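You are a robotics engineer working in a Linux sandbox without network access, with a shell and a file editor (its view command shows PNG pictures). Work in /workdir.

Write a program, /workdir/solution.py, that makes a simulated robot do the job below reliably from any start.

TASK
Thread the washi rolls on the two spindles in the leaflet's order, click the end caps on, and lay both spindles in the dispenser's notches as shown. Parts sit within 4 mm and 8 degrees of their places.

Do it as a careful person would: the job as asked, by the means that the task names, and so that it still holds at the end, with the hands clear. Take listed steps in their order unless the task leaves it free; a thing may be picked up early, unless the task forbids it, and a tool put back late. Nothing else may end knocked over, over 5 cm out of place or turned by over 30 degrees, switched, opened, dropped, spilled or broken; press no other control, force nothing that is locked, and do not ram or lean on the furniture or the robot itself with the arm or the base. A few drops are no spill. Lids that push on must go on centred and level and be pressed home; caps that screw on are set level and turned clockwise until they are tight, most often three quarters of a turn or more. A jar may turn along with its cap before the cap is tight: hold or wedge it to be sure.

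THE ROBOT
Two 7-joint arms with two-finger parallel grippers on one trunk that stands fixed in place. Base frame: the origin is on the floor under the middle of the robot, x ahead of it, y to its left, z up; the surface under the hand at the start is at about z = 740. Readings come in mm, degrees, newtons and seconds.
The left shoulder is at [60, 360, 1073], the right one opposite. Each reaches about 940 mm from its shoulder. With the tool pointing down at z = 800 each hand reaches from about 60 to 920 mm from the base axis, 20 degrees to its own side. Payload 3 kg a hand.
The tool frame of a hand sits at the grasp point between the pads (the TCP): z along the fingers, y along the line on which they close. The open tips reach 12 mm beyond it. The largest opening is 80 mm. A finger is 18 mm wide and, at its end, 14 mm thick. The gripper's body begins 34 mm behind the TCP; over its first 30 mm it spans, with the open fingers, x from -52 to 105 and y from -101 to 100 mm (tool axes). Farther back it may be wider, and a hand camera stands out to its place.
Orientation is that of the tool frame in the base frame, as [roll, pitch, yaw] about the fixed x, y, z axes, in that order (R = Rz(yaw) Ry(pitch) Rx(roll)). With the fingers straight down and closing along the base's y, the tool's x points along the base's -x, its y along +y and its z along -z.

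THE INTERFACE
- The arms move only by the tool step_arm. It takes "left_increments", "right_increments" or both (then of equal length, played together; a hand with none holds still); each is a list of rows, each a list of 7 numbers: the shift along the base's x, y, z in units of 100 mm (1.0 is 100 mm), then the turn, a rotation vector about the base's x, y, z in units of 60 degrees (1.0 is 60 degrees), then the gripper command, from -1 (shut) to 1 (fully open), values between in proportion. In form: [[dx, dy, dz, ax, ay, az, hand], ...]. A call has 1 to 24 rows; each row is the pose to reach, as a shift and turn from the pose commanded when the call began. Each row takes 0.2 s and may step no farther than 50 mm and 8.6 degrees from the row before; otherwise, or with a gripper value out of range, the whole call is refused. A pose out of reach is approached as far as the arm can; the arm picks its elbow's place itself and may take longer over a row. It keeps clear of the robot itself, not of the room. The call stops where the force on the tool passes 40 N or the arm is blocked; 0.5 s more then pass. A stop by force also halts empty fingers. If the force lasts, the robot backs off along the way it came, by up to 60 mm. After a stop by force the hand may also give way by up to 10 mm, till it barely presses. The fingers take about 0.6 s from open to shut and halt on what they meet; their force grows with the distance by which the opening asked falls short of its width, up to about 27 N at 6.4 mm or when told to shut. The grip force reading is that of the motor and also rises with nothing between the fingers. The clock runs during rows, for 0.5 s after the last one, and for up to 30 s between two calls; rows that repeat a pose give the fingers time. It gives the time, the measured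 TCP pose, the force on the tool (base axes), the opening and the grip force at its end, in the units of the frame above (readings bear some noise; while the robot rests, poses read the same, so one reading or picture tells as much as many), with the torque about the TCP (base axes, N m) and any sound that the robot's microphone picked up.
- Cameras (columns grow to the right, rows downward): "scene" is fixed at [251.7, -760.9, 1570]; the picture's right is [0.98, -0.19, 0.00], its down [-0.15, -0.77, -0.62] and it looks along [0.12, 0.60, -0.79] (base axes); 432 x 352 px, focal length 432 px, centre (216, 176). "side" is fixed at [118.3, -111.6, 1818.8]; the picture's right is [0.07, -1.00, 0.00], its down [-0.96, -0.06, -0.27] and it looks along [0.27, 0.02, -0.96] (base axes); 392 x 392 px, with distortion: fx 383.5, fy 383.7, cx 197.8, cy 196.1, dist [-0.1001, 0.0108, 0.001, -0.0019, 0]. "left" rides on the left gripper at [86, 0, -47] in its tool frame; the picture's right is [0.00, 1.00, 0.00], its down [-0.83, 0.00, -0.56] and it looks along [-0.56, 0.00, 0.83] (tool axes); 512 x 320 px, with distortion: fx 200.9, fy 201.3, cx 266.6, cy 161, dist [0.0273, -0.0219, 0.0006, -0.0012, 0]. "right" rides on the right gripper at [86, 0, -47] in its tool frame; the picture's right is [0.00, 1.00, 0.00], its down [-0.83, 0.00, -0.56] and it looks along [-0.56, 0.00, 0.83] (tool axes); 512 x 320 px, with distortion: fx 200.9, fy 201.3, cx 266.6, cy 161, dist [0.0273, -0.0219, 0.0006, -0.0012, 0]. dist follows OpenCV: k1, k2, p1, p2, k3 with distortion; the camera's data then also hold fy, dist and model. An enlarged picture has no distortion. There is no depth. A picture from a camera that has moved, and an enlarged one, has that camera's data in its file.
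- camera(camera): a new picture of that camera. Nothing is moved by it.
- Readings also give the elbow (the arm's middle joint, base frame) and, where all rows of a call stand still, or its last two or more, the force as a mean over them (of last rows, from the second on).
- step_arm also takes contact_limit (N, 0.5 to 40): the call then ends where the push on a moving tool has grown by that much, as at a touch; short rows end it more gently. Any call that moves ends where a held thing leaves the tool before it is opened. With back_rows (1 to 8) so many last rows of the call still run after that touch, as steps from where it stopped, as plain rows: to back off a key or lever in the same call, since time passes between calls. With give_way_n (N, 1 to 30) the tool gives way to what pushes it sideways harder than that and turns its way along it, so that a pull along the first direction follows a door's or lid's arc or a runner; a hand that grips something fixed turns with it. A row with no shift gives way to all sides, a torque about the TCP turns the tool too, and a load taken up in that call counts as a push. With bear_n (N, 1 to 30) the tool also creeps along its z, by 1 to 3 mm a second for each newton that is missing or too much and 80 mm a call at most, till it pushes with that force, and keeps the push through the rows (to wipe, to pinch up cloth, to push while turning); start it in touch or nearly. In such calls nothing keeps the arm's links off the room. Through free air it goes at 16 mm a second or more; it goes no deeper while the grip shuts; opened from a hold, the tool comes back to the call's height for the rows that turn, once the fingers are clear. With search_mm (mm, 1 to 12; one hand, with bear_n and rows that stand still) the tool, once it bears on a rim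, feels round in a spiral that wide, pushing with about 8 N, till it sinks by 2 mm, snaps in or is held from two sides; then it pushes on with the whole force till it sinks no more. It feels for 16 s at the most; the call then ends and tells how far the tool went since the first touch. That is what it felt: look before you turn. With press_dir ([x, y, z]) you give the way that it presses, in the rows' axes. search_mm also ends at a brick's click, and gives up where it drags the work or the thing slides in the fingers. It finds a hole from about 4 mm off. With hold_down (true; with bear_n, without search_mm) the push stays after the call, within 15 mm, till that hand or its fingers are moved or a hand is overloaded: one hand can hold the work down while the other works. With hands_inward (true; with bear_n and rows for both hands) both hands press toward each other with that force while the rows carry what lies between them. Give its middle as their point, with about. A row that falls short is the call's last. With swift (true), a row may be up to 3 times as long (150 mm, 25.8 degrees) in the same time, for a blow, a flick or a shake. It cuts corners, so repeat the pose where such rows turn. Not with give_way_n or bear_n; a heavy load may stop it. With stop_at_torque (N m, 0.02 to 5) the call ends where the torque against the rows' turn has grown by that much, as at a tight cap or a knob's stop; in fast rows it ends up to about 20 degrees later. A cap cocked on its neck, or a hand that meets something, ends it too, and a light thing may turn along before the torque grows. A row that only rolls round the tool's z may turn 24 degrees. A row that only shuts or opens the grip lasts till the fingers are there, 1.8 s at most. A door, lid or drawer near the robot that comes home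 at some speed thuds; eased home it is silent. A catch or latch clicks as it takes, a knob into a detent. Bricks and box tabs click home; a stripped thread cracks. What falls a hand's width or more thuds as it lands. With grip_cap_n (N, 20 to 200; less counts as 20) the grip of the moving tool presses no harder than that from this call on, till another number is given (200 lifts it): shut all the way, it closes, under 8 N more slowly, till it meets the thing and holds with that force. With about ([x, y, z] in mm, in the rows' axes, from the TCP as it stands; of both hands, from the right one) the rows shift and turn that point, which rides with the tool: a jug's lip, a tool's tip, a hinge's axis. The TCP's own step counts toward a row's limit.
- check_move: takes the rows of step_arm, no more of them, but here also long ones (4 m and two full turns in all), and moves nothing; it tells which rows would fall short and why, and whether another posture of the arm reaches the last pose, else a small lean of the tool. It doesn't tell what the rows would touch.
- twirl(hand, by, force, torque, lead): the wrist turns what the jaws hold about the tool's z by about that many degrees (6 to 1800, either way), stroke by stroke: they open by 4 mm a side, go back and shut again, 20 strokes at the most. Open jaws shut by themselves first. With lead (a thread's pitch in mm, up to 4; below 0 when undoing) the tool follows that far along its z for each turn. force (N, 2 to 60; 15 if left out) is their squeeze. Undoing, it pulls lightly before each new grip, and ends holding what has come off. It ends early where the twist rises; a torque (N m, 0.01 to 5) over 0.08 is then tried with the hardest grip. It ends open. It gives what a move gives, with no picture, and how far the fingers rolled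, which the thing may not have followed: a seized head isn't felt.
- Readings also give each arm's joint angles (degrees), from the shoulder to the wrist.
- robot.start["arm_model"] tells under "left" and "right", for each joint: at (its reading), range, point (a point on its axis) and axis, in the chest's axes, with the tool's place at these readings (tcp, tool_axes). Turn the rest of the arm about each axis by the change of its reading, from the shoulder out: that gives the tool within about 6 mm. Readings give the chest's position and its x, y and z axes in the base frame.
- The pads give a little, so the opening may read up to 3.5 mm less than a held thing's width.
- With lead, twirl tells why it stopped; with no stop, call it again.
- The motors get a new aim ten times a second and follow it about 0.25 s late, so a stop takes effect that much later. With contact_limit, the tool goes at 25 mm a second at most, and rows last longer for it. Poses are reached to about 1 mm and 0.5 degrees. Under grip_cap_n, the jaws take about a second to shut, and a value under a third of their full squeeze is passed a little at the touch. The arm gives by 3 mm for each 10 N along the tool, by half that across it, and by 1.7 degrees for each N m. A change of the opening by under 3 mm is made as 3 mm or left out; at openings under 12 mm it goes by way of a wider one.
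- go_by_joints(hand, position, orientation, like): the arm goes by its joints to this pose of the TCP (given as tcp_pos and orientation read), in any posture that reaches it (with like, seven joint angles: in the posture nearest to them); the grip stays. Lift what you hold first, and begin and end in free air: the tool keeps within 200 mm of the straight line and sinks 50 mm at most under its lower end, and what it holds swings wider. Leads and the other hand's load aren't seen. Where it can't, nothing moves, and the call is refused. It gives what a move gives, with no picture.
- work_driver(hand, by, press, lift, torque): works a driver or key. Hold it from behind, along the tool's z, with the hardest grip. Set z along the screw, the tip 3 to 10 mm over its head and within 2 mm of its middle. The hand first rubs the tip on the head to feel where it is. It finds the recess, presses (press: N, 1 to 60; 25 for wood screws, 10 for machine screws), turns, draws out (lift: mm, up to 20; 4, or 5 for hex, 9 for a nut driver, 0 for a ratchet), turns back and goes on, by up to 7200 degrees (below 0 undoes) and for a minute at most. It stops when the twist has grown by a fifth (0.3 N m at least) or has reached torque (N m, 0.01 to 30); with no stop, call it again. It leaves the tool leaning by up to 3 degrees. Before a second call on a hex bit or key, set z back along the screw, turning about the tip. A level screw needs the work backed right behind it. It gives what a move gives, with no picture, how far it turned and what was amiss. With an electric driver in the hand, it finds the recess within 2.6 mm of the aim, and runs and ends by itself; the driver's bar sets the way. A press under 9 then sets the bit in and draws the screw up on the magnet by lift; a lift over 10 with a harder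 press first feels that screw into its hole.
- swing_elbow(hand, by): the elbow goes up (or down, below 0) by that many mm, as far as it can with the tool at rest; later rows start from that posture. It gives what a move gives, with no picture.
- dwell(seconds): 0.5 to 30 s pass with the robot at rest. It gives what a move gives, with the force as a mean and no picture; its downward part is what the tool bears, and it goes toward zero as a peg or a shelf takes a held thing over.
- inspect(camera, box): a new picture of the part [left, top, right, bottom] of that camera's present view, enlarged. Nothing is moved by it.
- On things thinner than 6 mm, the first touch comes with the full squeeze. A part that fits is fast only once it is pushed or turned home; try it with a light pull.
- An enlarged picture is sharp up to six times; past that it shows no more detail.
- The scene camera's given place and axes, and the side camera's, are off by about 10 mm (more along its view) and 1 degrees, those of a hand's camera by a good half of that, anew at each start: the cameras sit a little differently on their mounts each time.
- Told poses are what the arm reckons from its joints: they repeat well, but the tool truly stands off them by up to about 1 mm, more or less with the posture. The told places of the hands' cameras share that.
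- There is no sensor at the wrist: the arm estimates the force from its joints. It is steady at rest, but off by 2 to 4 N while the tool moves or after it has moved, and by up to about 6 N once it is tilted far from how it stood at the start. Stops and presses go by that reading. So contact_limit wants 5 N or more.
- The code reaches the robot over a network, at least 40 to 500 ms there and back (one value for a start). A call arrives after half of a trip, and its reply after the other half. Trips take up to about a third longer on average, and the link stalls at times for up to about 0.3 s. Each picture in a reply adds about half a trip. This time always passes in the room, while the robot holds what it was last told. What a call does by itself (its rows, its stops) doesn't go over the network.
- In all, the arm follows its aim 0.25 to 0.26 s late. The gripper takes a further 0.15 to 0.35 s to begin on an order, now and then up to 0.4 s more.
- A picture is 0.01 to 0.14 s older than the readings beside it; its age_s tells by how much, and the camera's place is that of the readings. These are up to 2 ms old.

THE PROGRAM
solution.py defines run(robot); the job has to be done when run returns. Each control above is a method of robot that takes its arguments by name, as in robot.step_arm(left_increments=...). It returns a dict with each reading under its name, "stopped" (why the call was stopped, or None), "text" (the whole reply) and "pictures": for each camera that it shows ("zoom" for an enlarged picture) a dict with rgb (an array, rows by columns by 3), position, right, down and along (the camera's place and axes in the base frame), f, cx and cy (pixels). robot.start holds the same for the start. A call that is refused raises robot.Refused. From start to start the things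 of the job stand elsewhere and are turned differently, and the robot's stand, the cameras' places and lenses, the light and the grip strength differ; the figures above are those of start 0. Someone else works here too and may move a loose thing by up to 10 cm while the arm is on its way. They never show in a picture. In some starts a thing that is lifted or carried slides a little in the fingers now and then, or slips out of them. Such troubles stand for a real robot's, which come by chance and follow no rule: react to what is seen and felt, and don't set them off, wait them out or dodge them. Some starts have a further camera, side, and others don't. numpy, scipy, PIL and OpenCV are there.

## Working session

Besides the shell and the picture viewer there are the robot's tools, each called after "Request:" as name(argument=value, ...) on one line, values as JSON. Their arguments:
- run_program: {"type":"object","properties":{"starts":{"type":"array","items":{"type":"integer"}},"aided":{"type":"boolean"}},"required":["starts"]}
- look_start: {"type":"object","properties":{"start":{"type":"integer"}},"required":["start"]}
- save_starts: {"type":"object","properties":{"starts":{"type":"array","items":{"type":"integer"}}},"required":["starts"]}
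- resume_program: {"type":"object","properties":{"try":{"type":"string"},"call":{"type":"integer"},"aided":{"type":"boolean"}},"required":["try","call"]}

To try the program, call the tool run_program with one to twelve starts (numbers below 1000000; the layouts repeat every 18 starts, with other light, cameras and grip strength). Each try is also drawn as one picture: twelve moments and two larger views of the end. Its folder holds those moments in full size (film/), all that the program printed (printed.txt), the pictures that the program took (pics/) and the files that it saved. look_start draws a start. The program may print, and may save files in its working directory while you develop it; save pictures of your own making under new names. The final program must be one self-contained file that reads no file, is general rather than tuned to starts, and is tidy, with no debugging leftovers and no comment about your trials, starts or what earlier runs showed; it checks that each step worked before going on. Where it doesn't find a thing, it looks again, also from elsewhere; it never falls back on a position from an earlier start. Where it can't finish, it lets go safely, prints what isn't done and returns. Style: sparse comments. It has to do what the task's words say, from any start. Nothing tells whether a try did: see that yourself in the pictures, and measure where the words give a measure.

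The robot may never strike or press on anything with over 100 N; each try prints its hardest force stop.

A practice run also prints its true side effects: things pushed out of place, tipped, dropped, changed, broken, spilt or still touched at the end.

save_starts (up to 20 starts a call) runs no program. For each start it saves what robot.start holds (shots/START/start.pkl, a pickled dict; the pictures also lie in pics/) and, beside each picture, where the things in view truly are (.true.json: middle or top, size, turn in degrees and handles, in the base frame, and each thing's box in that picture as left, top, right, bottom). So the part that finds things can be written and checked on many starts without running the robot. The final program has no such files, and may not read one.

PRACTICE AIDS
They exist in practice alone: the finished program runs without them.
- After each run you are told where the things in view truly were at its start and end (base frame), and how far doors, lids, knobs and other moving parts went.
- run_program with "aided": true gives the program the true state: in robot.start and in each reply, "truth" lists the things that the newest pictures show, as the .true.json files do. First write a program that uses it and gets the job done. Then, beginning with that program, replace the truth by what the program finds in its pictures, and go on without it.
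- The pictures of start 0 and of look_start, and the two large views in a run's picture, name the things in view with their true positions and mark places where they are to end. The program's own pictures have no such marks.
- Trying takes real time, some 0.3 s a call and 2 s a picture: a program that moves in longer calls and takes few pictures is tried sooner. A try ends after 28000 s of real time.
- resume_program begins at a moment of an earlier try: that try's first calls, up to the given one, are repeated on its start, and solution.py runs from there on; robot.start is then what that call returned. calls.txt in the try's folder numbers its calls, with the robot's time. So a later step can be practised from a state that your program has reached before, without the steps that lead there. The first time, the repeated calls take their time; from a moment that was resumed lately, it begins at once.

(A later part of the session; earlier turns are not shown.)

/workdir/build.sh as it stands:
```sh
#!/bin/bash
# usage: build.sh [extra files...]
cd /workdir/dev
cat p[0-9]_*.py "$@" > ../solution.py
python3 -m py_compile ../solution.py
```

```bash
cd /workdir/dev; cat t_fall.py; cat env.py; cat p4_parts.py; cat p2_shapes.py; cat torture.py modes.py
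```

```text
from env import *
def case(run, k0):
    L=Log(run)
    i=next(i for i,m in enumerate(L.meta) if i>=k0 and 'fallen' in m)
    name,p,R,m,ks,room=L.meta[i]['fallen'][0]
    return L,i,ks,room
def job_from(L,room):
    class R: pass
    r=R(); r.start=shot(int(L.dir.split('start')[-1])%18); job=Job(r); job.room.mat=Pose(*room['mat'])
    job.room.leaflet=Pose(*room['leaf'][:2]); job.room.leaflet_half=room['leaf'][2]
    pool=list(job.room.parts); job.room.parts=[]
    for name,sh,pose,last in room['parts']:
        p=next(x for x in pool if x.name==name); pool.remove(p); job.room.parts.append(p)
        p.shape=shape_of(sh); p.count=int(sh[1]) if sh[0]=='L' else 0; p.pose=pose and Pose(*pose); p.last=last
    return job
if __name__=='__main__':
    ims=[]
    for run,k0,zs in (('029_start1810',215,(221,222)),('029_start1807',230,(234,235))):
        L,i,ks,room=case(run,k0); job=job_from(L,room); r=job.room
        print(i,ks,[L.meta[k]['tag'] for k in zs])
        for k in (ks[0],*zs):
            v=L.view(k); f=strangeness(v,r.mat,r.leaflet_rim(),r.others(),False)
            ims+=[v.rgb.astype(np.uint8), np.dstack([(f.clip(0)*255),0*f,(-f).clip(0)*255]).astype(np.uint8)]
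    sheet(ims,4)
import sys; sys.path.insert(0,'/workdir/dev')
from tools import *
for _f in sorted(glob.glob('/workdir/dev/p[0-9]_*.py')): exec(compile(open(_f).read(),_f,'exec'))
np.set_printoptions(precision=2,suppress=True,linewidth=170)
def shot(i): return pickle.load(open(f'/workdir/shots/{i}/start.pkl','rb'))
def truth(i):
    T={}
    for f in glob.glob(f'/workdir/shots/{i}/pics/*.true.json'):
        for t in json.load(open(f))['things']: T[(t['name'],tuple(t['centre']))]=t
    return list(T.values())
def rundir(run): return sorted(glob.glob(f'/workdir/runs/{run}*'))[0]
class Log:
    """pictures of a run as Views"""
    def __init__(s,run):
        s.dir=rundir(run); s.meta=pickle.load(open(s.dir+'/views.pkl','rb'))
        s.files=[f for f in sorted(glob.glob(s.dir+'/pics/*.png'),key=lambda f:int(os.path.basename(f).split('_')[0])) if not os.path.basename(f).startswith('000')]
    def pic(s,k):
        f=s.files[k] if isinstance(k,int) else f'{s.dir}/pics/000_{k}.png'
        c=json.load(open(f[:-4]+'.json')); c['rgb']=np.array(Image.open(f).convert('RGB')); return c
    def view(s,k,mount=None):
        m=s.meta[k]; g=gripper_boxes(m['width'])
        return View(s.pic(k),mount or [Pose(*m['mount'])],Pose(*m['pose'])(finger_corners(m['width'])))
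    def tagged(s,tag,hand=None): return [k for k,m in enumerate(s.meta) if m['tag']==tag and (hand is None or m['hand']==hand)]

def shape_of(n): return loaded(int(n[1])) if n[0]=='L' and n[1].isdigit() else globals()[n]
def show(run,ks,n=3,s=1,last=1):
    L=Log(run); ims=[]
    for k in ks:
        fits=L.meta[k]['fits']; fits=sorted(fits,key=lambda f:-f[3])[:last] if last else []
        im=draw(L.view(k),[(shape_of(f[0]),Pose(f[1],f[2])) for f in fits],s)
        cv2.putText(im,f"{k} {L.meta[k]['tag']} "+' '.join(f'{f[0]}:{f[3]:.2f}' for f in fits),(4,14),0,.5,(255,255,0),1); ims.append(im)
    sheet(ims,n)

def job_of(run,k=-1):
    """a Job with the room as logged"""
    L=Log(run); room=[m['room'] for m in L.meta if 'room' in m][k]
    class R: pass
    r=R(); r.start=shot(int(L.dir.split('start')[-1])%18); job=Job(r); job.room.mat=Pose(*room['mat'])
    if 'leaf' in room: job.room.leaflet=Pose(*room['leaf'][:2]); job.room.leaflet_half=room['leaf'][2]
    pool=list(job.room.parts); job.room.parts=[]
    for name,sh,pose,last in room['parts']:
        p=next(x for x in pool if x.name==name); pool.remove(p); job.room.parts.append(p)
        p.shape=shape_of(sh); p.count=int(sh[1]) if sh[0]=='L' else 0; p.pose=pose and Pose(*pose); p.last=last
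    return job

def plot_room(room,sc=0.9,extra=()):
    im=np.full((int(460*sc),int(1000*sc),3),60,np.uint8); inv=room.mat.inv()
    px=lambda P:(np.c_[500-inv(P)[:,1],230-inv(P)[:,0]]*sc).astype(np.int32)
    cv2.fillConvexPoly(im,px(room.mat(MAT_CORNERS)),(100,120,140))
    for p in sorted(room.parts,key=lambda p:p.pose.p[2] if p.pose else 0):
        if p.pose:
            c=tuple(int(255*v) for v in TAPES[p.name.split()[0]]) if p.shape is ROLL else (240,240,240) if p.shape is CAP else (90,50,20) if p.shape is SOCKET else (220,180,120)
            for piece in p.shape.pieces:
                h=cv2.convexHull(px(p.pose(piece))); cv2.fillConvexPoly(im,h,c); cv2.polylines(im,[h],True,(0,0,0))
    for P in extra:
        for q in px(P): cv2.circle(im,tuple(q),0,(255,0,255))
    return im

# ---------------------------------------------------------------- the kit

ORDER = (("red", "orange", "yellow", "green", "teal"), ("blue", "purple", "pink", "brown", "black"))
TAPES = dict(red=(.8, .26, .25), orange=(.97, .61, .25), yellow=(.99, .89, .32), green=(.41, .69, .37),
             teal=(.17, .61, .65), blue=(.25, .44, .86), purple=(.55, .39, .82), pink=(.98, .72, .87),
             brown=(.55, .36, .25), black=(.22, .23, .26))
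ROLL = Round([(15, 22, 0, 15)], [(14.95, 15, 1), (16.5, 15, -1), (22, 15, 0), (22, 0, 0), (14.95, 0, 1), (16.5, 0, -1)])
CAP = Round([(5.3, 20, 0, 10)], [(5.3, 10, 0), (20, 10, 0), (20, 0, 0), (5.3, 0, 0)])
SOCKET = Round([(5.5, 19, 0, 11.7)], [(5.5, 11.7, 0), (18.95, 11.7, 0), (18.95, 0, 0)])
SPINDLE = Round(
    [(0, 5, 0, 12), (0, 20, 12, 17), (0, 14, 17, 91), (0, 11, 91, 94), (0, 5, 94, 115.8), (0, 3.8, 115.8, 117)],
    [(20, 12, 0), (20, 17, 0), (14, 17, 0), (14, 91, 0), (11, 94, 0), (5, 94, 0), (5, 115.8, 0), (3.8, 117, 0)])
FLANGE_TOP, SHOULDER, BALANCE = 17.0, 94.0, 58.0
DISPENSER_HALF, FLOOR, WALL_TOPS = np.array([57.7, 75.0]), 13.6, (57.4, 81.7)
ROWS, NOTCHES = ("front", "back"), ((0, -37.0, 45.5), (0, 43.0, 69.8))


def dispenser_shape():
    (x, y), wall, rail, step = DISPENSER_HALF, 10.0, 32.3, 3.0
    boxes, side = [((-x, -y, 0), (x, y, FLOOR)), ((-x, -y, 0), (x, 7.3 - y, rail))], [(-y, 1.5)]
    for (_, c, h), top, y0, y1 in zip(NOTCHES, WALL_TOPS, (-y, step), (step, y)):
        side += [(y0, top), (c - 9.6, top), (c - 5.6, top - 6), (c - 5.6, h - 5), (c + 5.6, h - 5),
                 (c + 5.6, top - 6), (c + 9.6, top), (y1, top)]
        for a, b, z in ((y0, y1, h - 5), (y0, c - 5.6, top - 6), (c + 5.6, y1, top - 6),
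                        (y0, c - 9.6, top), (c + 9.6, y1, top)):
            boxes += [((-x, a, 0), (wall - x, b, z)), ((x - wall, a, 0), (x, b, z))]
    side.append((y, 1.5))
    lines = [((-x, *p), (x, *p)) for p in (side[0], side[-1])]
    lines += [((wall - x, *p), (x - wall, *p)) for p in ((y, FLOOR), (-y, rail), (7.3 - y, rail))]
    for s in (-1, 1):
        outer, inner = s * x, s * (x - wall)
        lines += [((e, *p), (e, *q)) for e in (outer, inner) for p, q in zip(side, side[1:])]
        lines += [((outer, *p), (inner, *p)) for p in side[1:-1]]
        lines += [((outer, *side[0]), (outer, *side[-1])), ((inner, 7.3 - y, FLOOR), (inner, y, FLOOR))]
    return Blocks(boxes, lines)


DISPENSER = dispenser_shape()


def gripper_boxes(width):
    w = width / 2
    boxes = [((-20, -102, -112), (20, 102, -35)), ((-53, -16, -86), (-29, 16, -44)), ((72, -15, -84), (112, 15, -46)),
             ((20, -7, -100), (75, 7, -66)), ((-45, -45, -260), (45, 45, -108))]
    for s in (-1, 1):
        for x, y0, y1, z0, z1 in ((9.5, 0, 15.5, -6.5, 12), (10.5, 8, 21, -15, -6.5), (11.5, 10, 27, -35, -15)):
            boxes.append(((-x, min(s * (w + y0), s * (w + y1)), z0), (x, max(s * (w + y0), s * (w + y1)), z1)))
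    return boxes


def finger_corners(width):
    """Corners of convex pieces that cover the fingers in the hand's pictures."""
    pieces = (((11, 0, 17, 13.5), (11, 0, 17, -8)), ((11, 7, 18, -6), (13, 16, 34, -33)))
    return [[(a * x, s * (width / 2 + y), z) for x, *ys, z in piece for y in ys for a in (-1, 1)]
            for piece in pieces for s in (-1, 1)]


@functools.cache
def gripper_skin(width):
    """Points all over the hand and the wrist, in the tool frame."""
    skin = []
    for low, high in np.array(gripper_boxes(width) + [((-95, -95, -280), (95, 95, -170))]):
        counts = np.ceil((high - low) / (6 - high[2] / 14)).astype(int) + 1
        grid = np.stack(np.meshgrid(*map(np.linspace, low, high, counts)), -1).reshape(-1, 3)
        skin.append(grid[((grid == low) | (grid == high)).any(1)])
    return np.vstack(skin)


@functools.cache
def loaded(count, rough=False):
    """A spindle with so many rolls on it, the cap being the sixth. Rolls have play: their rims give a rough pose."""
    top = FLANGE_TOP + ROLL.length * min(count, 5)
    tubes = SPINDLE.tubes + [(14, 22, FLANGE_TOP, top)]
    rims = SPINDLE.rims[:2] + [(r, top, kind) for r, _, kind in ROLL.rims[:3]] if rough and count < 6 else SPINDLE.rims
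    if count > 5:
        tubes, rims = tubes + [(5, 20, SHOULDER, SHOULDER + 10)], rims + [(20, SHOULDER, 0), (20, SHOULDER + 10, 0)]
    return Round(tubes, rims) if count else SPINDLE

# ---------------------------------------------------------------- shapes

MARCH = np.concatenate([[0.8, 1.6, 2.6, 4], np.arange(6, 220, 3.0)])


class Shape:
    def outline(self, eye):
        """Points, tangents and kinds of the edges that are seen from eye, in the shape's frame."""
        points, tangents, kinds = self.edges(eye)
        seen = ~self.hides(points, eye)
        return points[seen], tangents[seen], kinds[seen]

    def hides(self, points, eye):
        rays = eye - points
        rays /= norm(rays, axis=1, keepdims=True)
        first = (((self.middle - points) * rays).sum(1) - self.size).clip(0)
        hit = (norm(np.cross(self.middle - points, rays), axis=1) < self.size) & (first < norm(eye - points, axis=1))
        if hit.any():
            steps = first[hit, None] + MARCH[MARCH < 2 * self.size]
            hit[hit] = self.inside(points[hit, None] + steps[..., None] * rays[hit, None]).any(1)
        return hit


class Round(Shape):
    """A turned part: tubes (inner radius, outer radius, from, to) and rims (radius, height, kind)."""

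    def __init__(self, tubes, rims):
        self.tubes, self.rims = tubes, rims
        self.radius = max(t[1] for t in tubes)
        self.length = max(t[3] for t in tubes)
        self.middle = UP * self.length / 2
        self.size = np.hypot(self.radius, self.length / 2)
        self.pieces = np.array([np.vstack([circle(r, h, 12) for h in ends]) for _, r, *ends in tubes])
        self.skin = np.vstack(self.pieces)
        corner = np.array([self.radius, self.radius, self.length])
        spread = np.random.default_rng(0).uniform(corner * [-1, -1, 0], corner, (2000, 3))
        self.filling = spread[self.inside(spread)][:80]

    def inside(self, points):
        r, h = np.hypot(points[..., 0], points[..., 1]), points[..., 2]
        hit = np.zeros(r.shape, bool)
        for r0, r1, h0, h1 in self.tubes:
            hit |= (r > r0 + 0.15 * np.sign(r0) - 0.01) & (r < r1 - 0.15) & (h > h0 + 0.05) & (h < h1 - 0.05)
        return hit

    def edges(self, eye):
        points, tangents, kinds = [], [], []
        for r, h, kind in self.rims:
            points.append(circle(r, h, int(12 + 1.6 * r)))
            tangents.append(np.cross(UP, points[-1]) / r)
            kinds.append(np.full(len(points[-1]), kind))
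        for _, r, h0, h1 in self.tubes:
            if np.hypot(*eye[:2]) > r + 1 and h1 - h0 > 9:
                h = np.arange(h0 + 2, h1 - 1.5, 2.5)
                for side in (-1, 1):
                    a = np.arctan2(eye[1], eye[0]) + side * np.arccos(r / np.hypot(*eye[:2]))
                    points.append(np.c_[r * np.cos(a) + 0 * h, r * np.sin(a) + 0 * h, h])
                    tangents.append(np.tile(UP, (len(h), 1)))
                    kinds.append(np.zeros(len(h), int))
        return np.vstack(points), np.vstack(tangents), np.concatenate(kinds)

    def slabs(self, pose):
        lean, rise, way = norm(pose.axis[:2]), abs(pose.axis[2]), heading(azimuth(pose.axis))
        return [[*pose(UP * h), *way[:2], lean * half, r * (1 - rise), r * rise, rise * half + r * lean]
                for r, h, half in ((r, (h0 + h1) / 2, (h1 - h0) / 2) for _, r, h0, h1 in self.tubes)]


class Blocks(Shape):
    """A part made of boxes (low corner, high corner), with straight edges (from, to)."""

    def __init__(self, boxes, lines=(), spacing=4.0):
        self.boxes = np.array(boxes, float)
        low, high = self.boxes[:, 0].min(0), self.boxes[:, 1].max(0)
        self.middle, self.size = (low + high) / 2, norm(high - low) / 2
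        self.pieces = np.array([list(itertools.product(*box.T)) for box in self.boxes])
        self.skin = np.array(list(itertools.product(*zip(low, high))))
        self.points, self.tangents = np.zeros((0, 3)), np.zeros((0, 3))
        for a, b in np.array(lines, float):
            n = max(1, round(norm(b - a) / spacing))
            self.points = np.vstack([self.points, a + np.outer((np.arange(n) + 0.5) / n, b - a)])
            self.tangents = np.vstack([self.tangents, np.tile(unit(b - a), (n, 1))])

    def inside(self, points):
        hit = np.zeros(points.shape[:-1], bool)
        for low, high in self.boxes:
            hit |= ((points > low + 0.1) & (points < high - 0.1)).all(-1)
        return hit

    def edges(self, eye):
        return self.points, self.tangents, np.zeros(len(self.points), int)

    def slabs(self, pose):
        return [[*pose((low + high) / 2), *unit(pose.R[:2, 0]), *(high - low)[:2] / 2, 0, (high - low)[2] / 2]
                for low, high in self.boxes]


def gap(points, slabs):
    """The least distance from points to upright rounded slabs, each of which reaches down to the table."""
    if not len(slabs):
        return np.inf
    x, y, z, cos, sin, half_u, half_v, radius, half_z = np.array(slabs).T
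    points = points[points[:, 2] < max((z + half_z).max(), points[:, 2].min()) + 20]
    dx, dy = points[:, :1] - x, points[:, 1:2] - y
    u, v = abs(dx * cos + dy * sin) - half_u, abs(dy * cos - dx * sin) - half_v
    side = np.hypot(u.clip(0), v.clip(0)) - radius
    return float(np.hypot(side.clip(0), (points[:, 2:] - z - half_z).clip(0)).min())


_rng, _dropped = np.random.default_rng(), {}
_mode = _rng.choice(MODES)
_call2 = Rig.call
def _torture(self, control, **a):
    hand = next((h for h in self.hands if h.part and f'{h.name}_increments' in a), None)
    if hand and 'contact_limit' not in a:
        key = f'{hand.name}_increments'; rows = a[key]; part = hand.part
        tag = (id(part), part.count)
        chance = (.3 if _mode == 'flat' else .04) if part.flat else .3 * (_mode == ('loaded' if part.count else 'bare'))
        transit = abs(rows[-1][0]) + abs(rows[-1][1]) > .3
        if len(rows) > 3 and _dropped.get(tag, 0) < 1 and _rng.random() < chance * (1.4 if transit else .5):
            _dropped[tag] = _dropped.get(tag, 0) + 1
            k = _rng.integers(0, len(rows) - 2)
            if part.count: k = max(k, _rng.integers(0, len(rows) - 2))
            rows = rows[:k] + [r[:6] + [(hand.span + 16) / 40 - 1] for r in rows[k:k + 5]]
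            log('!! DROP', part.name, part.count)
            _call2(self, control, **{key: rows})
            r = _call2(self, control, **{key: [[0] * 6 + [rows[-1][6]]] * 3})
            return dict(r, stopped='the held thing left the tool')
    return _call2(self, control, **a)
Rig.call = _torture
MODES = ['flat', 'bare', 'loaded', 'flat']
```

```bash
cd /workdir/dev; cat p3_view.py; cat p7_room.py
```

```text
# ---------------------------------------------------------------- pictures

class View:
    """A picture with its camera; mount corrects the told place of the camera."""

    def __init__(self, picture, mount=None, blockers=()):
        self.rgb = np.asarray(picture["rgb"], np.float32)
        self.smooth = cv2.GaussianBlur(self.rgb, (0, 0), 0.7)
        axes = np.array([picture["right"], picture["down"], picture["along"]], float).T
        self.told = Pose(picture["position"], Rotation.from_matrix(axes).as_matrix())
        self.mount = mount or [Pose()]
        self.f = np.array([picture["f"], picture.get("fy", picture["f"])], float)
        self.centre = np.array([picture["cx"], picture["cy"]], float) - PIXEL
        self.dist = np.array(picture.get("dist", np.zeros(5)), float)
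        self.blockers = list(blockers)
        self.height, self.width = self.rgb.shape[:2]

    @property
    def camera(self):
        return self.told * self.mount[0]

    def free(self):
        """1 where the picture isn't covered by the hand."""
        mask = np.ones((self.height, self.width), np.float32)
        for corners in self.blockers:
            cv2.fillConvexPoly(mask, cv2.convexHull(self.project(corners).round().astype(np.int32)), 0)
        mask[[0, -1]] = mask[:, [0, -1]] = 0
        return mask

    def project(self, points):
        q = self.camera.inv()(points)
        xy = np.clip(q[..., :2] / np.maximum(q[..., 2:], 1.0), -1.9, 1.9)
        if self.dist.any():
            k1, k2, p1, p2, _ = self.dist
            x, y = xy[..., 0], xy[..., 1]
            r2 = np.minimum(x * x + y * y, 2.9)
            k = 1 + k1 * r2 + k2 * r2 * r2
            xy = np.stack([x * k + 2 * p1 * x * y + p2 * (r2 + 2 * x * x),
                           y * k + 2 * p2 * x * y + p1 * (r2 + 2 * y * y)], -1)
        return xy * self.f + self.centre

    def scale(self, point):
        """Pixels per millimetre at a point."""
        return self.f[0] / max(1.0, self.camera.inv()(point)[2])

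    def holds(self, uv, margin=1.0):
        return ((uv > margin) & (uv < np.array([self.width, self.height]) - 1 - margin)).all(-1)

    def sample(self, uv, image=None):
        image = self.smooth if image is None else image
        grid = np.asarray(uv, np.float32).reshape(-1, uv.shape[-2], 2)
        out = cv2.remap(image, grid, None, cv2.INTER_LINEAR, borderMode=cv2.BORDER_REPLICATE)
        return out.reshape(uv.shape[:-1] + image.shape[2:])

    def hidden(self, points, others=()):
        if not len(points):
            return np.zeros(0, bool)
        eye, hit = self.camera.p, self.sample(self.project(points), self.free) < 0.99
        for shape, pose in others:
            back = pose.inv()
            hit |= shape.hides(back(points), back(eye))
        return hit


def find_edges(view, shape, pose, reach, others=()):
    """For each visible edge point of the shape, the picture's edge within reach (mm) across it."""
    points, tangents, kinds = shape.outline(pose.inv()(view.camera.p))
    world = pose(points)
    uv = view.project(world)
    run = view.project(pose(points + 0.1 * tangents)) - uv
    keep = view.holds(uv, 3) & (norm(run, axis=1) > 0.02 * view.scale(pose.p))
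    keep[keep] = ~view.hidden(world[keep], others)
    points, kinds, uv, run = points[keep], kinds[keep], uv[keep], run[keep]
    if len(points) < 8:
        return None
    run /= norm(run, axis=1, keepdims=True)
    normal = np.c_[run[:, 1], -run[:, 0]]
    outward = view.project(pose(points * [1.01, 1.01, 1])) - uv
    normal *= np.where((outward * normal).sum(1) < 0, -1, 1)[:, None]
    span = max(2.5, reach * view.scale(pose(shape.middle)))
    step = max(0.7, span / 14)
    offsets = np.arange(-int(span / step) - 2, int(span / step) + 3) * step
    line = uv[:, None] + offsets[:, None] * normal[:, None]
    image = view.smooth if step < 1.6 else cv2.GaussianBlur(view.rgb, (0, 0), step * 0.55)
    profile = sum(view.sample(line + s * run[:, None], image) for s in (-1.5, 0, 1.5)) / 3
    change = profile[:, 2:] - profile[:, :-2]
    strength = norm(change, axis=2)
    white = profile.min(2)
    signed = np.maximum(0, kinds[:, None] * (white[:, 2:] - white[:, :-2])) * 1.7
    strength = np.where(kinds[:, None] == 0, strength, signed)
    offsets = offsets[2:-2]
    left, mid, right = strength[:, :-2], strength[:, 1:-1], strength[:, 2:]
    merit = ((mid >= left) & (mid > right)) * mid / (mid + 40) * np.exp(-0.5 * (offsets / (0.7 * span)) ** 2)
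    rows, best = np.arange(len(points)), merit.argmax(1)
    a, b, c = left[rows, best], mid[rows, best], right[rows, best]
    found = offsets[best] + step * np.clip(0.5 * (a - c) / np.minimum(a - 2 * b + c, -1e-3), -1, 1)
    weight = np.clip((b - 5) / 15, 0, 1) * (merit.max(1) > 0)
    return dict(points=points, normal=normal, target=uv + found[:, None] * normal, weight=weight,
                offset=found, kinds=kinds, span=span)


def misfit(view, pose, edges):
    return ((view.project(pose(edges["points"])) - edges["target"]) * edges["normal"]).sum(1)


def fit(views, shape, pose, sigma, reaches=(6, 3, 1.5, 0.8), others=()):
    """Moves a shape onto the pictures' edges. sigma: how far it may go (x, y, z in mm, turns in degrees).

    Gives the pose and the share of its edges that the pictures bear out."""
    shift = Pose(shape.middle)
    start, state, prior = pose * shift, np.zeros(6), 1 / np.asarray(sigma, float)

    def at(x):
        return start.nudged(x) * shift.inv()

    for reach in reaches:
        found = [(v, e) for v in views if (e := find_edges(v, shape, at(state), reach, others))]
        if not found:
            return pose, 0.0
        weight = np.concatenate([e["weight"] for _, e in found])
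        span = np.concatenate([np.full(len(e["weight"]), e["span"]) for _, e in found])

        def errors(x):
            return np.concatenate([misfit(v, at(x), e) for v, e in found])

        error = errors(state)
        slope = np.stack([(errors(state + d) - error) / 0.01 for d in np.eye(6) * 0.01], 1)
        step = np.zeros(6)
        for width in (0.6, 0.35, 0.2, 0.15):
            soft = np.maximum(0.6, width * span)
            w = weight / (1 + ((error + slope @ step) / soft) ** 2) ** 2 / (3 * soft) ** 2
            step = np.linalg.solve(slope.T @ (w[:, None] * slope) + np.diag(prior ** 2),
                                   -slope.T @ (w * error) - prior ** 2 * state)
        state = state + step
    return at(state), support(views, shape, at(state), others)


def support(views, shape, pose, others=()):
    votes = []
    for view in views:
        edges = find_edges(view, shape, pose, 1.0, others)
        if edges:
            slack = max(0.9, 0.3 * view.scale(pose(shape.middle)))
            votes.append(edges["weight"] * np.exp(-0.5 * (edges["offset"] / slack) ** 2))
    return float(np.concatenate(votes).sum() / max(sum(map(len, votes)) + 5, 40)) if votes else 0.0


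def best_fit(views, shape, poses, reaches, others=(), sigma=None, enough=1.0):
    """The best of the fits from several poses. Unless sigma is given, what stands level is kept nearly so."""
    best = (poses[0], 0.0)
    for pose in poses:
        free = sigma or ((6, 6, 1, 1.2, 1.2, 5) if angle(pose.axis, UP) < 4 else (6, 6, 3, 7, 7, 7))
        best = max(best, fit(views, shape, pose, free, reaches, others), key=lambda t: t[1])
        if best[1] > enough:
            break
    return best


def in_sight(view, shape, pose, others):
    """The share of a thing's outline that the picture would show."""
    points = pose(shape.outline(pose.inv()(view.camera.p))[0])
    return np.mean(view.holds(view.project(points), 8) & ~view.hidden(points, others))


def absent(view, shape, pose, others):
    """Whether the picture clearly shows that the thing isn't there."""
    if view.scale(pose.p) < 0.6 or in_sight(view, shape, pose, others) < 0.8:
        return False
    return fit([view], shape, pose, (2, 2, 1, 2, 2, 2), (3, 1.5), others)[1] < 0.3



# ---------------------------------------------------------------- the room

class Part:
    """A thing of the job. Its pose is None while it is held, or has to be looked for."""

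    def __init__(self, name, shape):
        self.name, self.shape = name, shape
        self.pose, self.former, self.last, self.goal, self.socket = None, None, None, None, None
        self.count, self.alarms = 0, 0

    def lose(self):
        if self.pose:
            self.pose, self.former, self.last = None, self.pose, self.pose(self.shape.middle)

    @property
    def flat(self):
        return self.shape in (ROLL, CAP)

    @property
    def level_roll(self):
        return self.shape is ROLL and self.pose.upright

    @property
    def rough(self):
        """The shape by which it is looked for."""
        return loaded(self.count, True) if self.count else self.shape

    def sits(self, pose, slack=4):
        middle = self.shape.middle
        return norm(self.pose(middle) - pose(middle)) < slack and angle(self.pose.axis, pose.axis) < 8


class Room:
    CEILING, WALL = 134.0, 590.0

    def __init__(self, mat):
        self.mat = mat
        self.leaflet, self.leaflet_half = Pose([MAT_HALF[0] + 35, 0, -MAT_THICK]), self.WALL
        self.rolls = {colour: Part(f"{colour} roll", ROLL) for colour in TAPES}
        self.caps = [Part("cap", CAP) for _ in ORDER]
        self.sockets = [Part("socket", SOCKET) for _ in ORDER]
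        self.spindles = [Part("spindle", SPINDLE) for _ in ORDER]
        self.dispenser = Part("dispenser", DISPENSER)
        self.parts = [*self.rolls.values(), *self.caps, *self.sockets, *self.spindles, self.dispenser]

    def missing(self, parts=None):
        return [part for part in self.parts if part.pose is None and (parts is None or part in parts)]

    def loose(self):
        return [part for part in (*self.rolls.values(), *self.caps) if part in self.parts]

    def others(self, *parts):
        return [(other.shape, other.pose) for other in self.parts if other.pose and other not in parts]

    def slabs(self, *parts):
        return [slab for shape, pose in self.others(*parts) for slab in shape.slabs(pose)]

    def haunts(self, *parts):
        """Slabs where the missing parts last stood, and may still."""
        lost = [other for other in self.missing() if other.former and other not in parts]
        return [slab for other in lost for slab in other.shape.slabs(other.former)]

    def in_dispenser(self, points):
        pose = self.dispenser.pose
        return pose is not None and (abs(pose.inv()(points)[..., :2]) < DISPENSER_HALF).all(-1)

    def riders(self, part):
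        """What goes along with a part: the spindles that lie in the dispenser."""
        spindles = self.spindles if part is self.dispenser else []
        return [other for other in spindles if other.pose and self.in_dispenser(other.pose(other.shape.middle))]

    def forget(self, part):
        for other in (*self.riders(part), part):
            other.lose()

    def ground(self, points):
        off_board = (abs(self.mat.inv()(points)[..., :2]) > MAT_HALF + 3).any(-1)
        return self.mat.p[2] + np.where(self.in_dispenser(points), FLOOR, -MAT_THICK * off_board)

    def bears(self, points):
        """Whether a thing could rest there."""
        return min(gap(points, self.slabs()), (points[:, 2] - self.ground(points)).min()) < 18

    def discs(self, view):
        """Where a picture shows something round that isn't known yet."""
        discs = [p for _, p in find_discs(view, self.mat) if not self.in_dispenser(p)]
        for height in (FLOOR, *WALL_TOPS) if self.dispenser.pose else ():
            found = find_discs(view, self.dispenser.pose.moved(height * UP), DISPENSER_HALF + 40)
            overhang = 9 if height > FLOOR else 1
            discs += [p for _, p in found if gap(p[None], DISPENSER.slabs(self.dispenser.pose)) < overhang]
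        for p in discs:
            known = gap(p[None] + 7 * UP, self.slabs()) < 5 or view.hidden(p[None] + 13 * UP, self.others())[0]
            if not known and self.over_leaflet(p[None], 0) > -40:
                yield p

    def leaflet_rim(self):
        return (self.mat * self.leaflet)(LEAFLET.points * [1, self.leaflet_half / LEAFLET_HALF, 1])

    def over_leaflet(self, points, beside=18):
        x, y, z = (self.mat * self.leaflet).inv()(points).T
        heights = z - np.minimum((x + 3) * LEAFLET_SLOPE, 275)
        return np.min(heights, initial=np.inf, where=abs(y) < self.leaflet_half + beside)

    def to_wall(self, points):
        return self.WALL - self.mat.inv()(points)[:, 1].max()

    def clearance(self, points, slabs):
        return min(gap(points, slabs), 0.6 * self.over_leaflet(points), self.to_wall(points))

    def raised(self, pose, body):
        """The pose, or one above it from which the body clears all that stands on the table."""
        points = pose(body)
        lifts = 0, self.mat.p[2] + self.CEILING - points[:, 2].min(), 25 - self.over_leaflet(points, 70)
        return pose.moved(UP * max(lifts))

    def berth(self, side):
        """Where the hand of that side (1 left, -1 right) waits."""
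        return Pose([610, self.mat.p[1] + 440 * side - 25, 1060], tool_down(180))

    def rests(self, point):
        """How a flat part may lie near a point: on the dispenser, the board or the table, or over the board's edge."""
        if point[2] > self.mat.p[2] + FLOOR / 2:
            return [Pose(point)]
        local = self.mat.inv()(point)
        out = abs(local[:2]) - MAT_HALF
        levels = (0, out.max() < 12), (MAT_THICK, out.max() > 10)
        poses = [Pose([*point[:2], self.mat.p[2] - drop]) for drop, possible in levels if possible]
        for i in (0, 1):
            if -14 < out[i] < 32:
                way = self.mat.R[:, i] * np.sign(local[i])
                poses.append(along([*(point - 6 * way)[:2], self.mat.p[2] - 2], UP + 0.42 * way))
        return poses


# ---------------------------------------------------------------- planning

Way = collections.namedtuple("Way", "cost hand tool held width opening")


def grip_at(height, tilt):
    """The tool's pose in a round part's frame, with the middle of the pads on its axis."""
    R = tool_down(0, tilt)
    return Pose(UP * height - 3 * R[:, 2], R)


def fingertips(tilt, point=None):
    """How a level face through a point of the tool lies in the tool frame; by default, through the fingertips."""
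    R = tool_down(0, tilt)
    return Pose(-R @ (point or [-9 * np.sign(tilt), 0, 12]), R).inv()


def spins(pose, seat):
    """The tool poses, fingers more or less down, that have a round part at that pose when it sits so in the fingers."""
    turns = np.arange(0, 360, 10)
    if not pose.upright:
        level = azimuth(pose.R.T @ np.cross(UP, pose.axis)) - azimuth(seat.R[1])
        turns = [level + lean + half for lean in (0, 12, -12, 24, -24) for half in (0, 180)]
    tools = (pose * Pose(R=rot_z(t)) * seat.inv() for t in turns)
    return [tool for tool in tools if tool.axis[2] < -0.55]


def flipped(shape, pose):
    return pose * Pose(UP * shape.length, np.diag([1.0, -1.0, -1.0]))


class Planner:
    """Chooses the hand, the grip and the turn of the wrist for taking a part and putting it somewhere."""
    TILTS = (0, 10, -10, 20, -20, 30, -30, 45, -45)

    def __init__(self, room, hands):
        self.room, self.hands, self.failed = room, hands, []

    def grips(self, part, pose):
        """Height along the part, tilt against it, width there, the fingers' opening and the cost of that grip."""
        if part.flat:
            height, width = part.shape.length / 2, 2 * part.shape.radius
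        else:
            height, width = (86, 28) if not part.count else (106, 10) if part.count < 6 else (84.5, 44)
        grips = [(height, tilt, abs(tilt) / 8) for tilt in self.TILTS]
        if part.count > 5:
            grips = [(height, tilt, abs(tilt + 45) / 8) for tilt in (-45, -37, -53)]
        if not pose.upright:
            places = [(height, 0)] if part.flat else [(54.5, 0), (76, 4), (33, 4)]
            grips = [(h, side * (90 + tilt), cost + abs(tilt) / 8)
                     for h, cost in places for tilt in self.TILTS[:7] for side in (1, -1)] + grips
        plays = ((14, 0), (7, 8)) if pose.upright else ((14, 0), (24, 2), (7, 8))
        return [(h, tilt, width, width + play, cost + extra) for play, extra in plays for h, tilt, cost in grips]

    def cost(self, hand, tool, opening, work, slabs):
        """How awkward it is to come straight down to this tool pose; work is what it deals with, slabs all else."""
        room, skin = self.room, gripper_skin(opening)
        points = tool(skin)
        if (points[:, 2] - room.ground(points)).min() < 1 or gap(points, work) < 2:
            return np.inf
        if (free := room.clearance(points, slabs)) < 3:
            return np.inf
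        strain = hand.arm.strain(tool, room)
        if strain < np.inf:
            strain = max(strain, hand.arm.strain(room.raised(tool.moved(50 * UP), skin), room))
        eye, sight = (tool * hand.lens.camera).p + 25 * UP, tool([[0, 0, 0], [15, 0, 0]])
        blind = gap(np.linspace(sight, [eye] * 2, 12).reshape(-1, 3), slabs) == 0
        across = max(0, -hand.side * room.mat.inv()(tool.p)[1] - 130) / 25
        tried = sum(10 * (angle(tool.R[:, 0], other.R[:, 0]) < 25) + 2 * (angle(tool.axis, other.axis) < 7)
                    for other in self.failed if norm(tool.p - other.p) < 15)
        return strain + max(0, 12 - free) + 10 * abs(tool.R[2, 1]) + 8 * blind + across + tried

    def best(self, hand, tools, opening, work, slabs):
        tools = sorted(tools, key=lambda tool: abs(wrap(azimuth(tool.R[:, 0]) - hand.inward(tool.p))))
        best = (np.inf, None)
        for tool in tools:
            if 120 < norm((tool.p - 210 * tool.axis - hand.arm.shoulder)[:2]) < 850:
                best = min(best, (self.cost(hand, tool, opening, work, slabs), tool), key=lambda t: t[0])
            if best[0] < 0.8:
                break
        return best

    def clear_of_ground(self, tool, opening, slabs):
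        """The pose raised, by a little at most, so that the fingertips clear what the part lies on."""
        tips = tool(gripper_skin(opening)[gripper_skin(opening)[:, 2] > 11])
        lift = np.clip((self.room.ground(tips) + 2 - tips[:, 2]).max(), 0, 11)
        up = (UP - tool.R[2, 1] * tool.R[:, 1]) / (1 - tool.R[2, 1] ** 2)
        clear = (z for z in (lift, lift + 3, lift + 6) if z < 12 and gap(tips + z * up, slabs) > 3)
        return tool.moved(up * next(clear, lift))

    def put(self, hand, part, seat, width, target, base=None):
        """The best tool pose for having the part at the target."""
        work = part.shape.slabs(target) + (base.shape.slabs(base.pose) if base else [])
        slabs = self.room.slabs(part, base) + self.room.haunts(part)
        cost, tool = self.best(hand, spins(target, seat), width + 10, work, slabs)
        hides_base = base and part.flat and angle(seat.inv()(hand.lens.camera.p), UP) < 22
        return cost + 30 * bool(hides_base), tool

    def move(self, part, pose, target, base=None, known=None):
        """The best way to take a part so that it can be put at the target. known keeps what holds for any target."""
        best, known, slabs = Way(np.inf, *[None] * 5), {} if known is None else known, self.room.slabs(part)
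        poses = [pose, flipped(part.shape, pose)] if part.flat and not pose.upright else [pose]
        choices = list(itertools.product(self.grips(part, pose), poses))
        for hand in sorted(self.hands, key=lambda h: max(norm(q.p - h.arm.shoulder) for q in (pose, target))):
            for i, ((height, tilt, width, opening, cost), held) in enumerate(choices):
                seat = grip_at(height, tilt).inv()
                if cost + 1.5 < best.cost and known.get((hand, i), [0])[0] < best.cost and spins(target, seat):
                    if (hand, i) not in known:
                        tools = [self.clear_of_ground(tool, opening, slabs) for tool in spins(held, seat)]
                        known[hand, i] = self.best(hand, tools, opening, part.shape.slabs(held), slabs)
                    taking, tool = known[hand, i]
                    if cost + taking < best.cost:
                        putting, _ = self.put(hand, part, tool.inv() * held, width, target, base)
                        if cost + taking + putting < best.cost:
                            best = Way(cost + taking + putting, hand, tool, held, width, opening)
        return best

    def press(self, spindle):
        """The hand and tool pose with the fingertips 6 mm over a spindle's cap, either side of its pin."""
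        best, over = (np.inf,), spindle.pose * Pose(UP * (SHOULDER + CAP.length + 7))
        for tilt, hand in itertools.product(self.TILTS[:5], self.hands):
            cost, tool = self.best(hand, spins(over, fingertips(tilt)), 16, [], self.room.slabs(spindle))
            best = min(best, (cost + abs(tilt) / 3 - 2 * (not hand.parked), hand, tool), key=lambda t: t[0])
            if best[0] < 2:
                break
        return best

    def ways_out(self, part):
        """Level shifts that take a hemmed-in part into the open, first those after which it can be gripped."""
        room, skin, middle = self.room, part.pose(part.shape.skin), part.pose(part.shape.middle)
        core = middle + 0.85 * (skin - middle)
        slabs = [slab for slab in room.slabs(part) if slab[2] + slab[-1] > skin[:, 2].min() + 4]
        tall = [slab for slab in slabs if slab[2] + slab[-1] > room.mat.p[2] + 40]

        def freedom(shift):
            blocked = sum(gap(core + t * shift, slabs) == 0 for t in (0.2, 0.4, 0.7, 1))
            step = abs(room.ground(core + shift) - room.ground(middle)).mean()
            return min(gap(skin + shift, tall), 80) + min(gap(skin + shift, slabs), 25) - 60 * blocked - 10 * step

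        shifts = [distance * heading(way) for distance in (25, 45, 70) for way in range(0, 360, 15)]
        shifts.sort(key=freedom, reverse=True)
        for shift in shifts[:16]:
            if self.move(part, part.pose.moved(shift), part.pose.moved(shift)).cost < 40:
                yield shift
        yield from shifts[:6]

    def drag(self, part):
        """The hand, opening, tool pose and shift for drawing a part free by a finger in its hole or on its top."""
        room, shape, slabs, top = self.room, part.shape, self.room.slabs(part), part.pose(part.shape.skin)[:, 2].max()
        if part.level_roll:
            places = part.pose([shape.middle])
            holds = [(opening, [0, side * (opening / 2 + 7), 6]) for opening in (36, 76) for side in (1, -1)]
        else:
            places = part.pose([shape.middle, *circle(12, 5, 6)] if part.flat else np.outer([54, 30, 80], UP))
            holds = [(14, None)]
        for shift in self.ways_out(part):
            for tilt, hand, (opening, point) in itertools.product(self.TILTS, self.hands, holds):
                seat, skin = fingertips(tilt, point), gripper_skin(opening)
                tools = [tool for p in places for tool in spins(Pose([*p[:2], top]), seat)[::1 if point else 2]]
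                sweep = np.linspace(shift + 5 * unit(shift), 0, 7)
                tools = [tool for tool in tools if all(room.clearance(tool(skin) + s, slabs) > 3 for s in sweep)]
                cost, tool = self.best(hand, tools, opening, [], slabs)
                if cost < 40:
                    return hand, opening, tool, shift
        return None

    def slide(self):
        """The least shift that takes the dispenser clear of the sockets, and the hand and tool pose for it."""
        room, pose = self.room, self.room.dispenser.pose
        slabs, axes = room.slabs(room.dispenser), np.array([socket.pose.p for socket in room.sockets])
        for distance, way in itertools.product((10, 15, 20, 25, 30), range(0, 360, 15)):
            shift = distance * heading(way)
            there = pose.moved(shift)
            if gap(axes, DISPENSER.slabs(there)) > 33 and gap(there(DISPENSER.points), slabs) > 4:
                tools = [pose * Pose([x, y, 76], tool_down(side))
                         for x in (-52.7, 52.7) for y in (18, 64) for side in (90, 270)]
                costs = [(max(self.cost(hand, q, 24, [], slabs) for q in (tool, tool.moved(shift))), hand, tool)
                         for hand in self.hands for tool in tools]
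                cost, hand, tool = min(costs, key=lambda t: t[0])
                if cost < 25:
                    return shift, hand, tool
        return None

    def spots(self, part, pose, near):
        """Free places on the board for a part, the best first. A flat part on its rim is leant so that it tips over."""
        room, slabs, spots = self.room, self.room.slabs(part) + self.room.haunts(part), []
        for x, y in itertools.product((0, -35, 35, -70, 70, -105, 105), np.arange(-360, 361, 40)):
            p = room.mat([x, y, 0])
            if pose.upright and not part.count:
                poses = [Pose(p)]
            elif not part.flat:
                axes = [unit(heading(a) - 0.08 * UP * (not part.count)) for a in np.arange(0, 360, 30)]
                over = p + UP * part.shape.radius
                poses = [along(over - (BALANCE - 15) * heading(azimuth(a)) - 15 * a, a) for a in axes]
            else:
                poses = [along(p + UP * 0.6 * part.shape.radius, UP + 0.75 * heading(a)) for a in (0, 90, 180, 270)]
            for spot in poses:
                if (free := gap(spot(part.shape.skin), slabs)) > 22:
                    cost = norm((p - near)[:2]) / 100 + max(0, 70 - free) / 10 + abs(x) / 45 + 2 * abs(spot.axis[1])
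                    spots.append((cost, spot))
        return [spot for _, spot in sorted(spots, key=lambda t: t[0])]

    def relay(self, part, target, base, worth):
        """The way to a free spot from which a part can go to the target, and that spot, if it's worth the cost."""
        best, known = (worth, None, None), {}
        for tried, spot in enumerate(self.spots(part, part.pose, (part.pose.p + target.p) / 2)):
            if (way := self.move(part, part.pose, spot, known=known)).cost < best[0]:
                onward = self.move(part, Pose(spot.p) if part.flat else spot, target, base)
                best = min(best, (way.cost + onward.cost, way, spot), key=lambda t: t[0])
            if best[1] and best[0] < 6 + tried / 3:
                break
        return best[1:]
```

```bash
cd /workdir; ./build.sh; wc -l solution.py; grep -n "log(\|pickle\|open(" solution.py; cp solution.py /tmp/solution_030.py; cp -r dev /tmp/dev_bak_030
```

```text
1893 solution.py
862:    shade, field = np.log(view.smooth + 10), np.zeros(labels.shape, np.float32)
```

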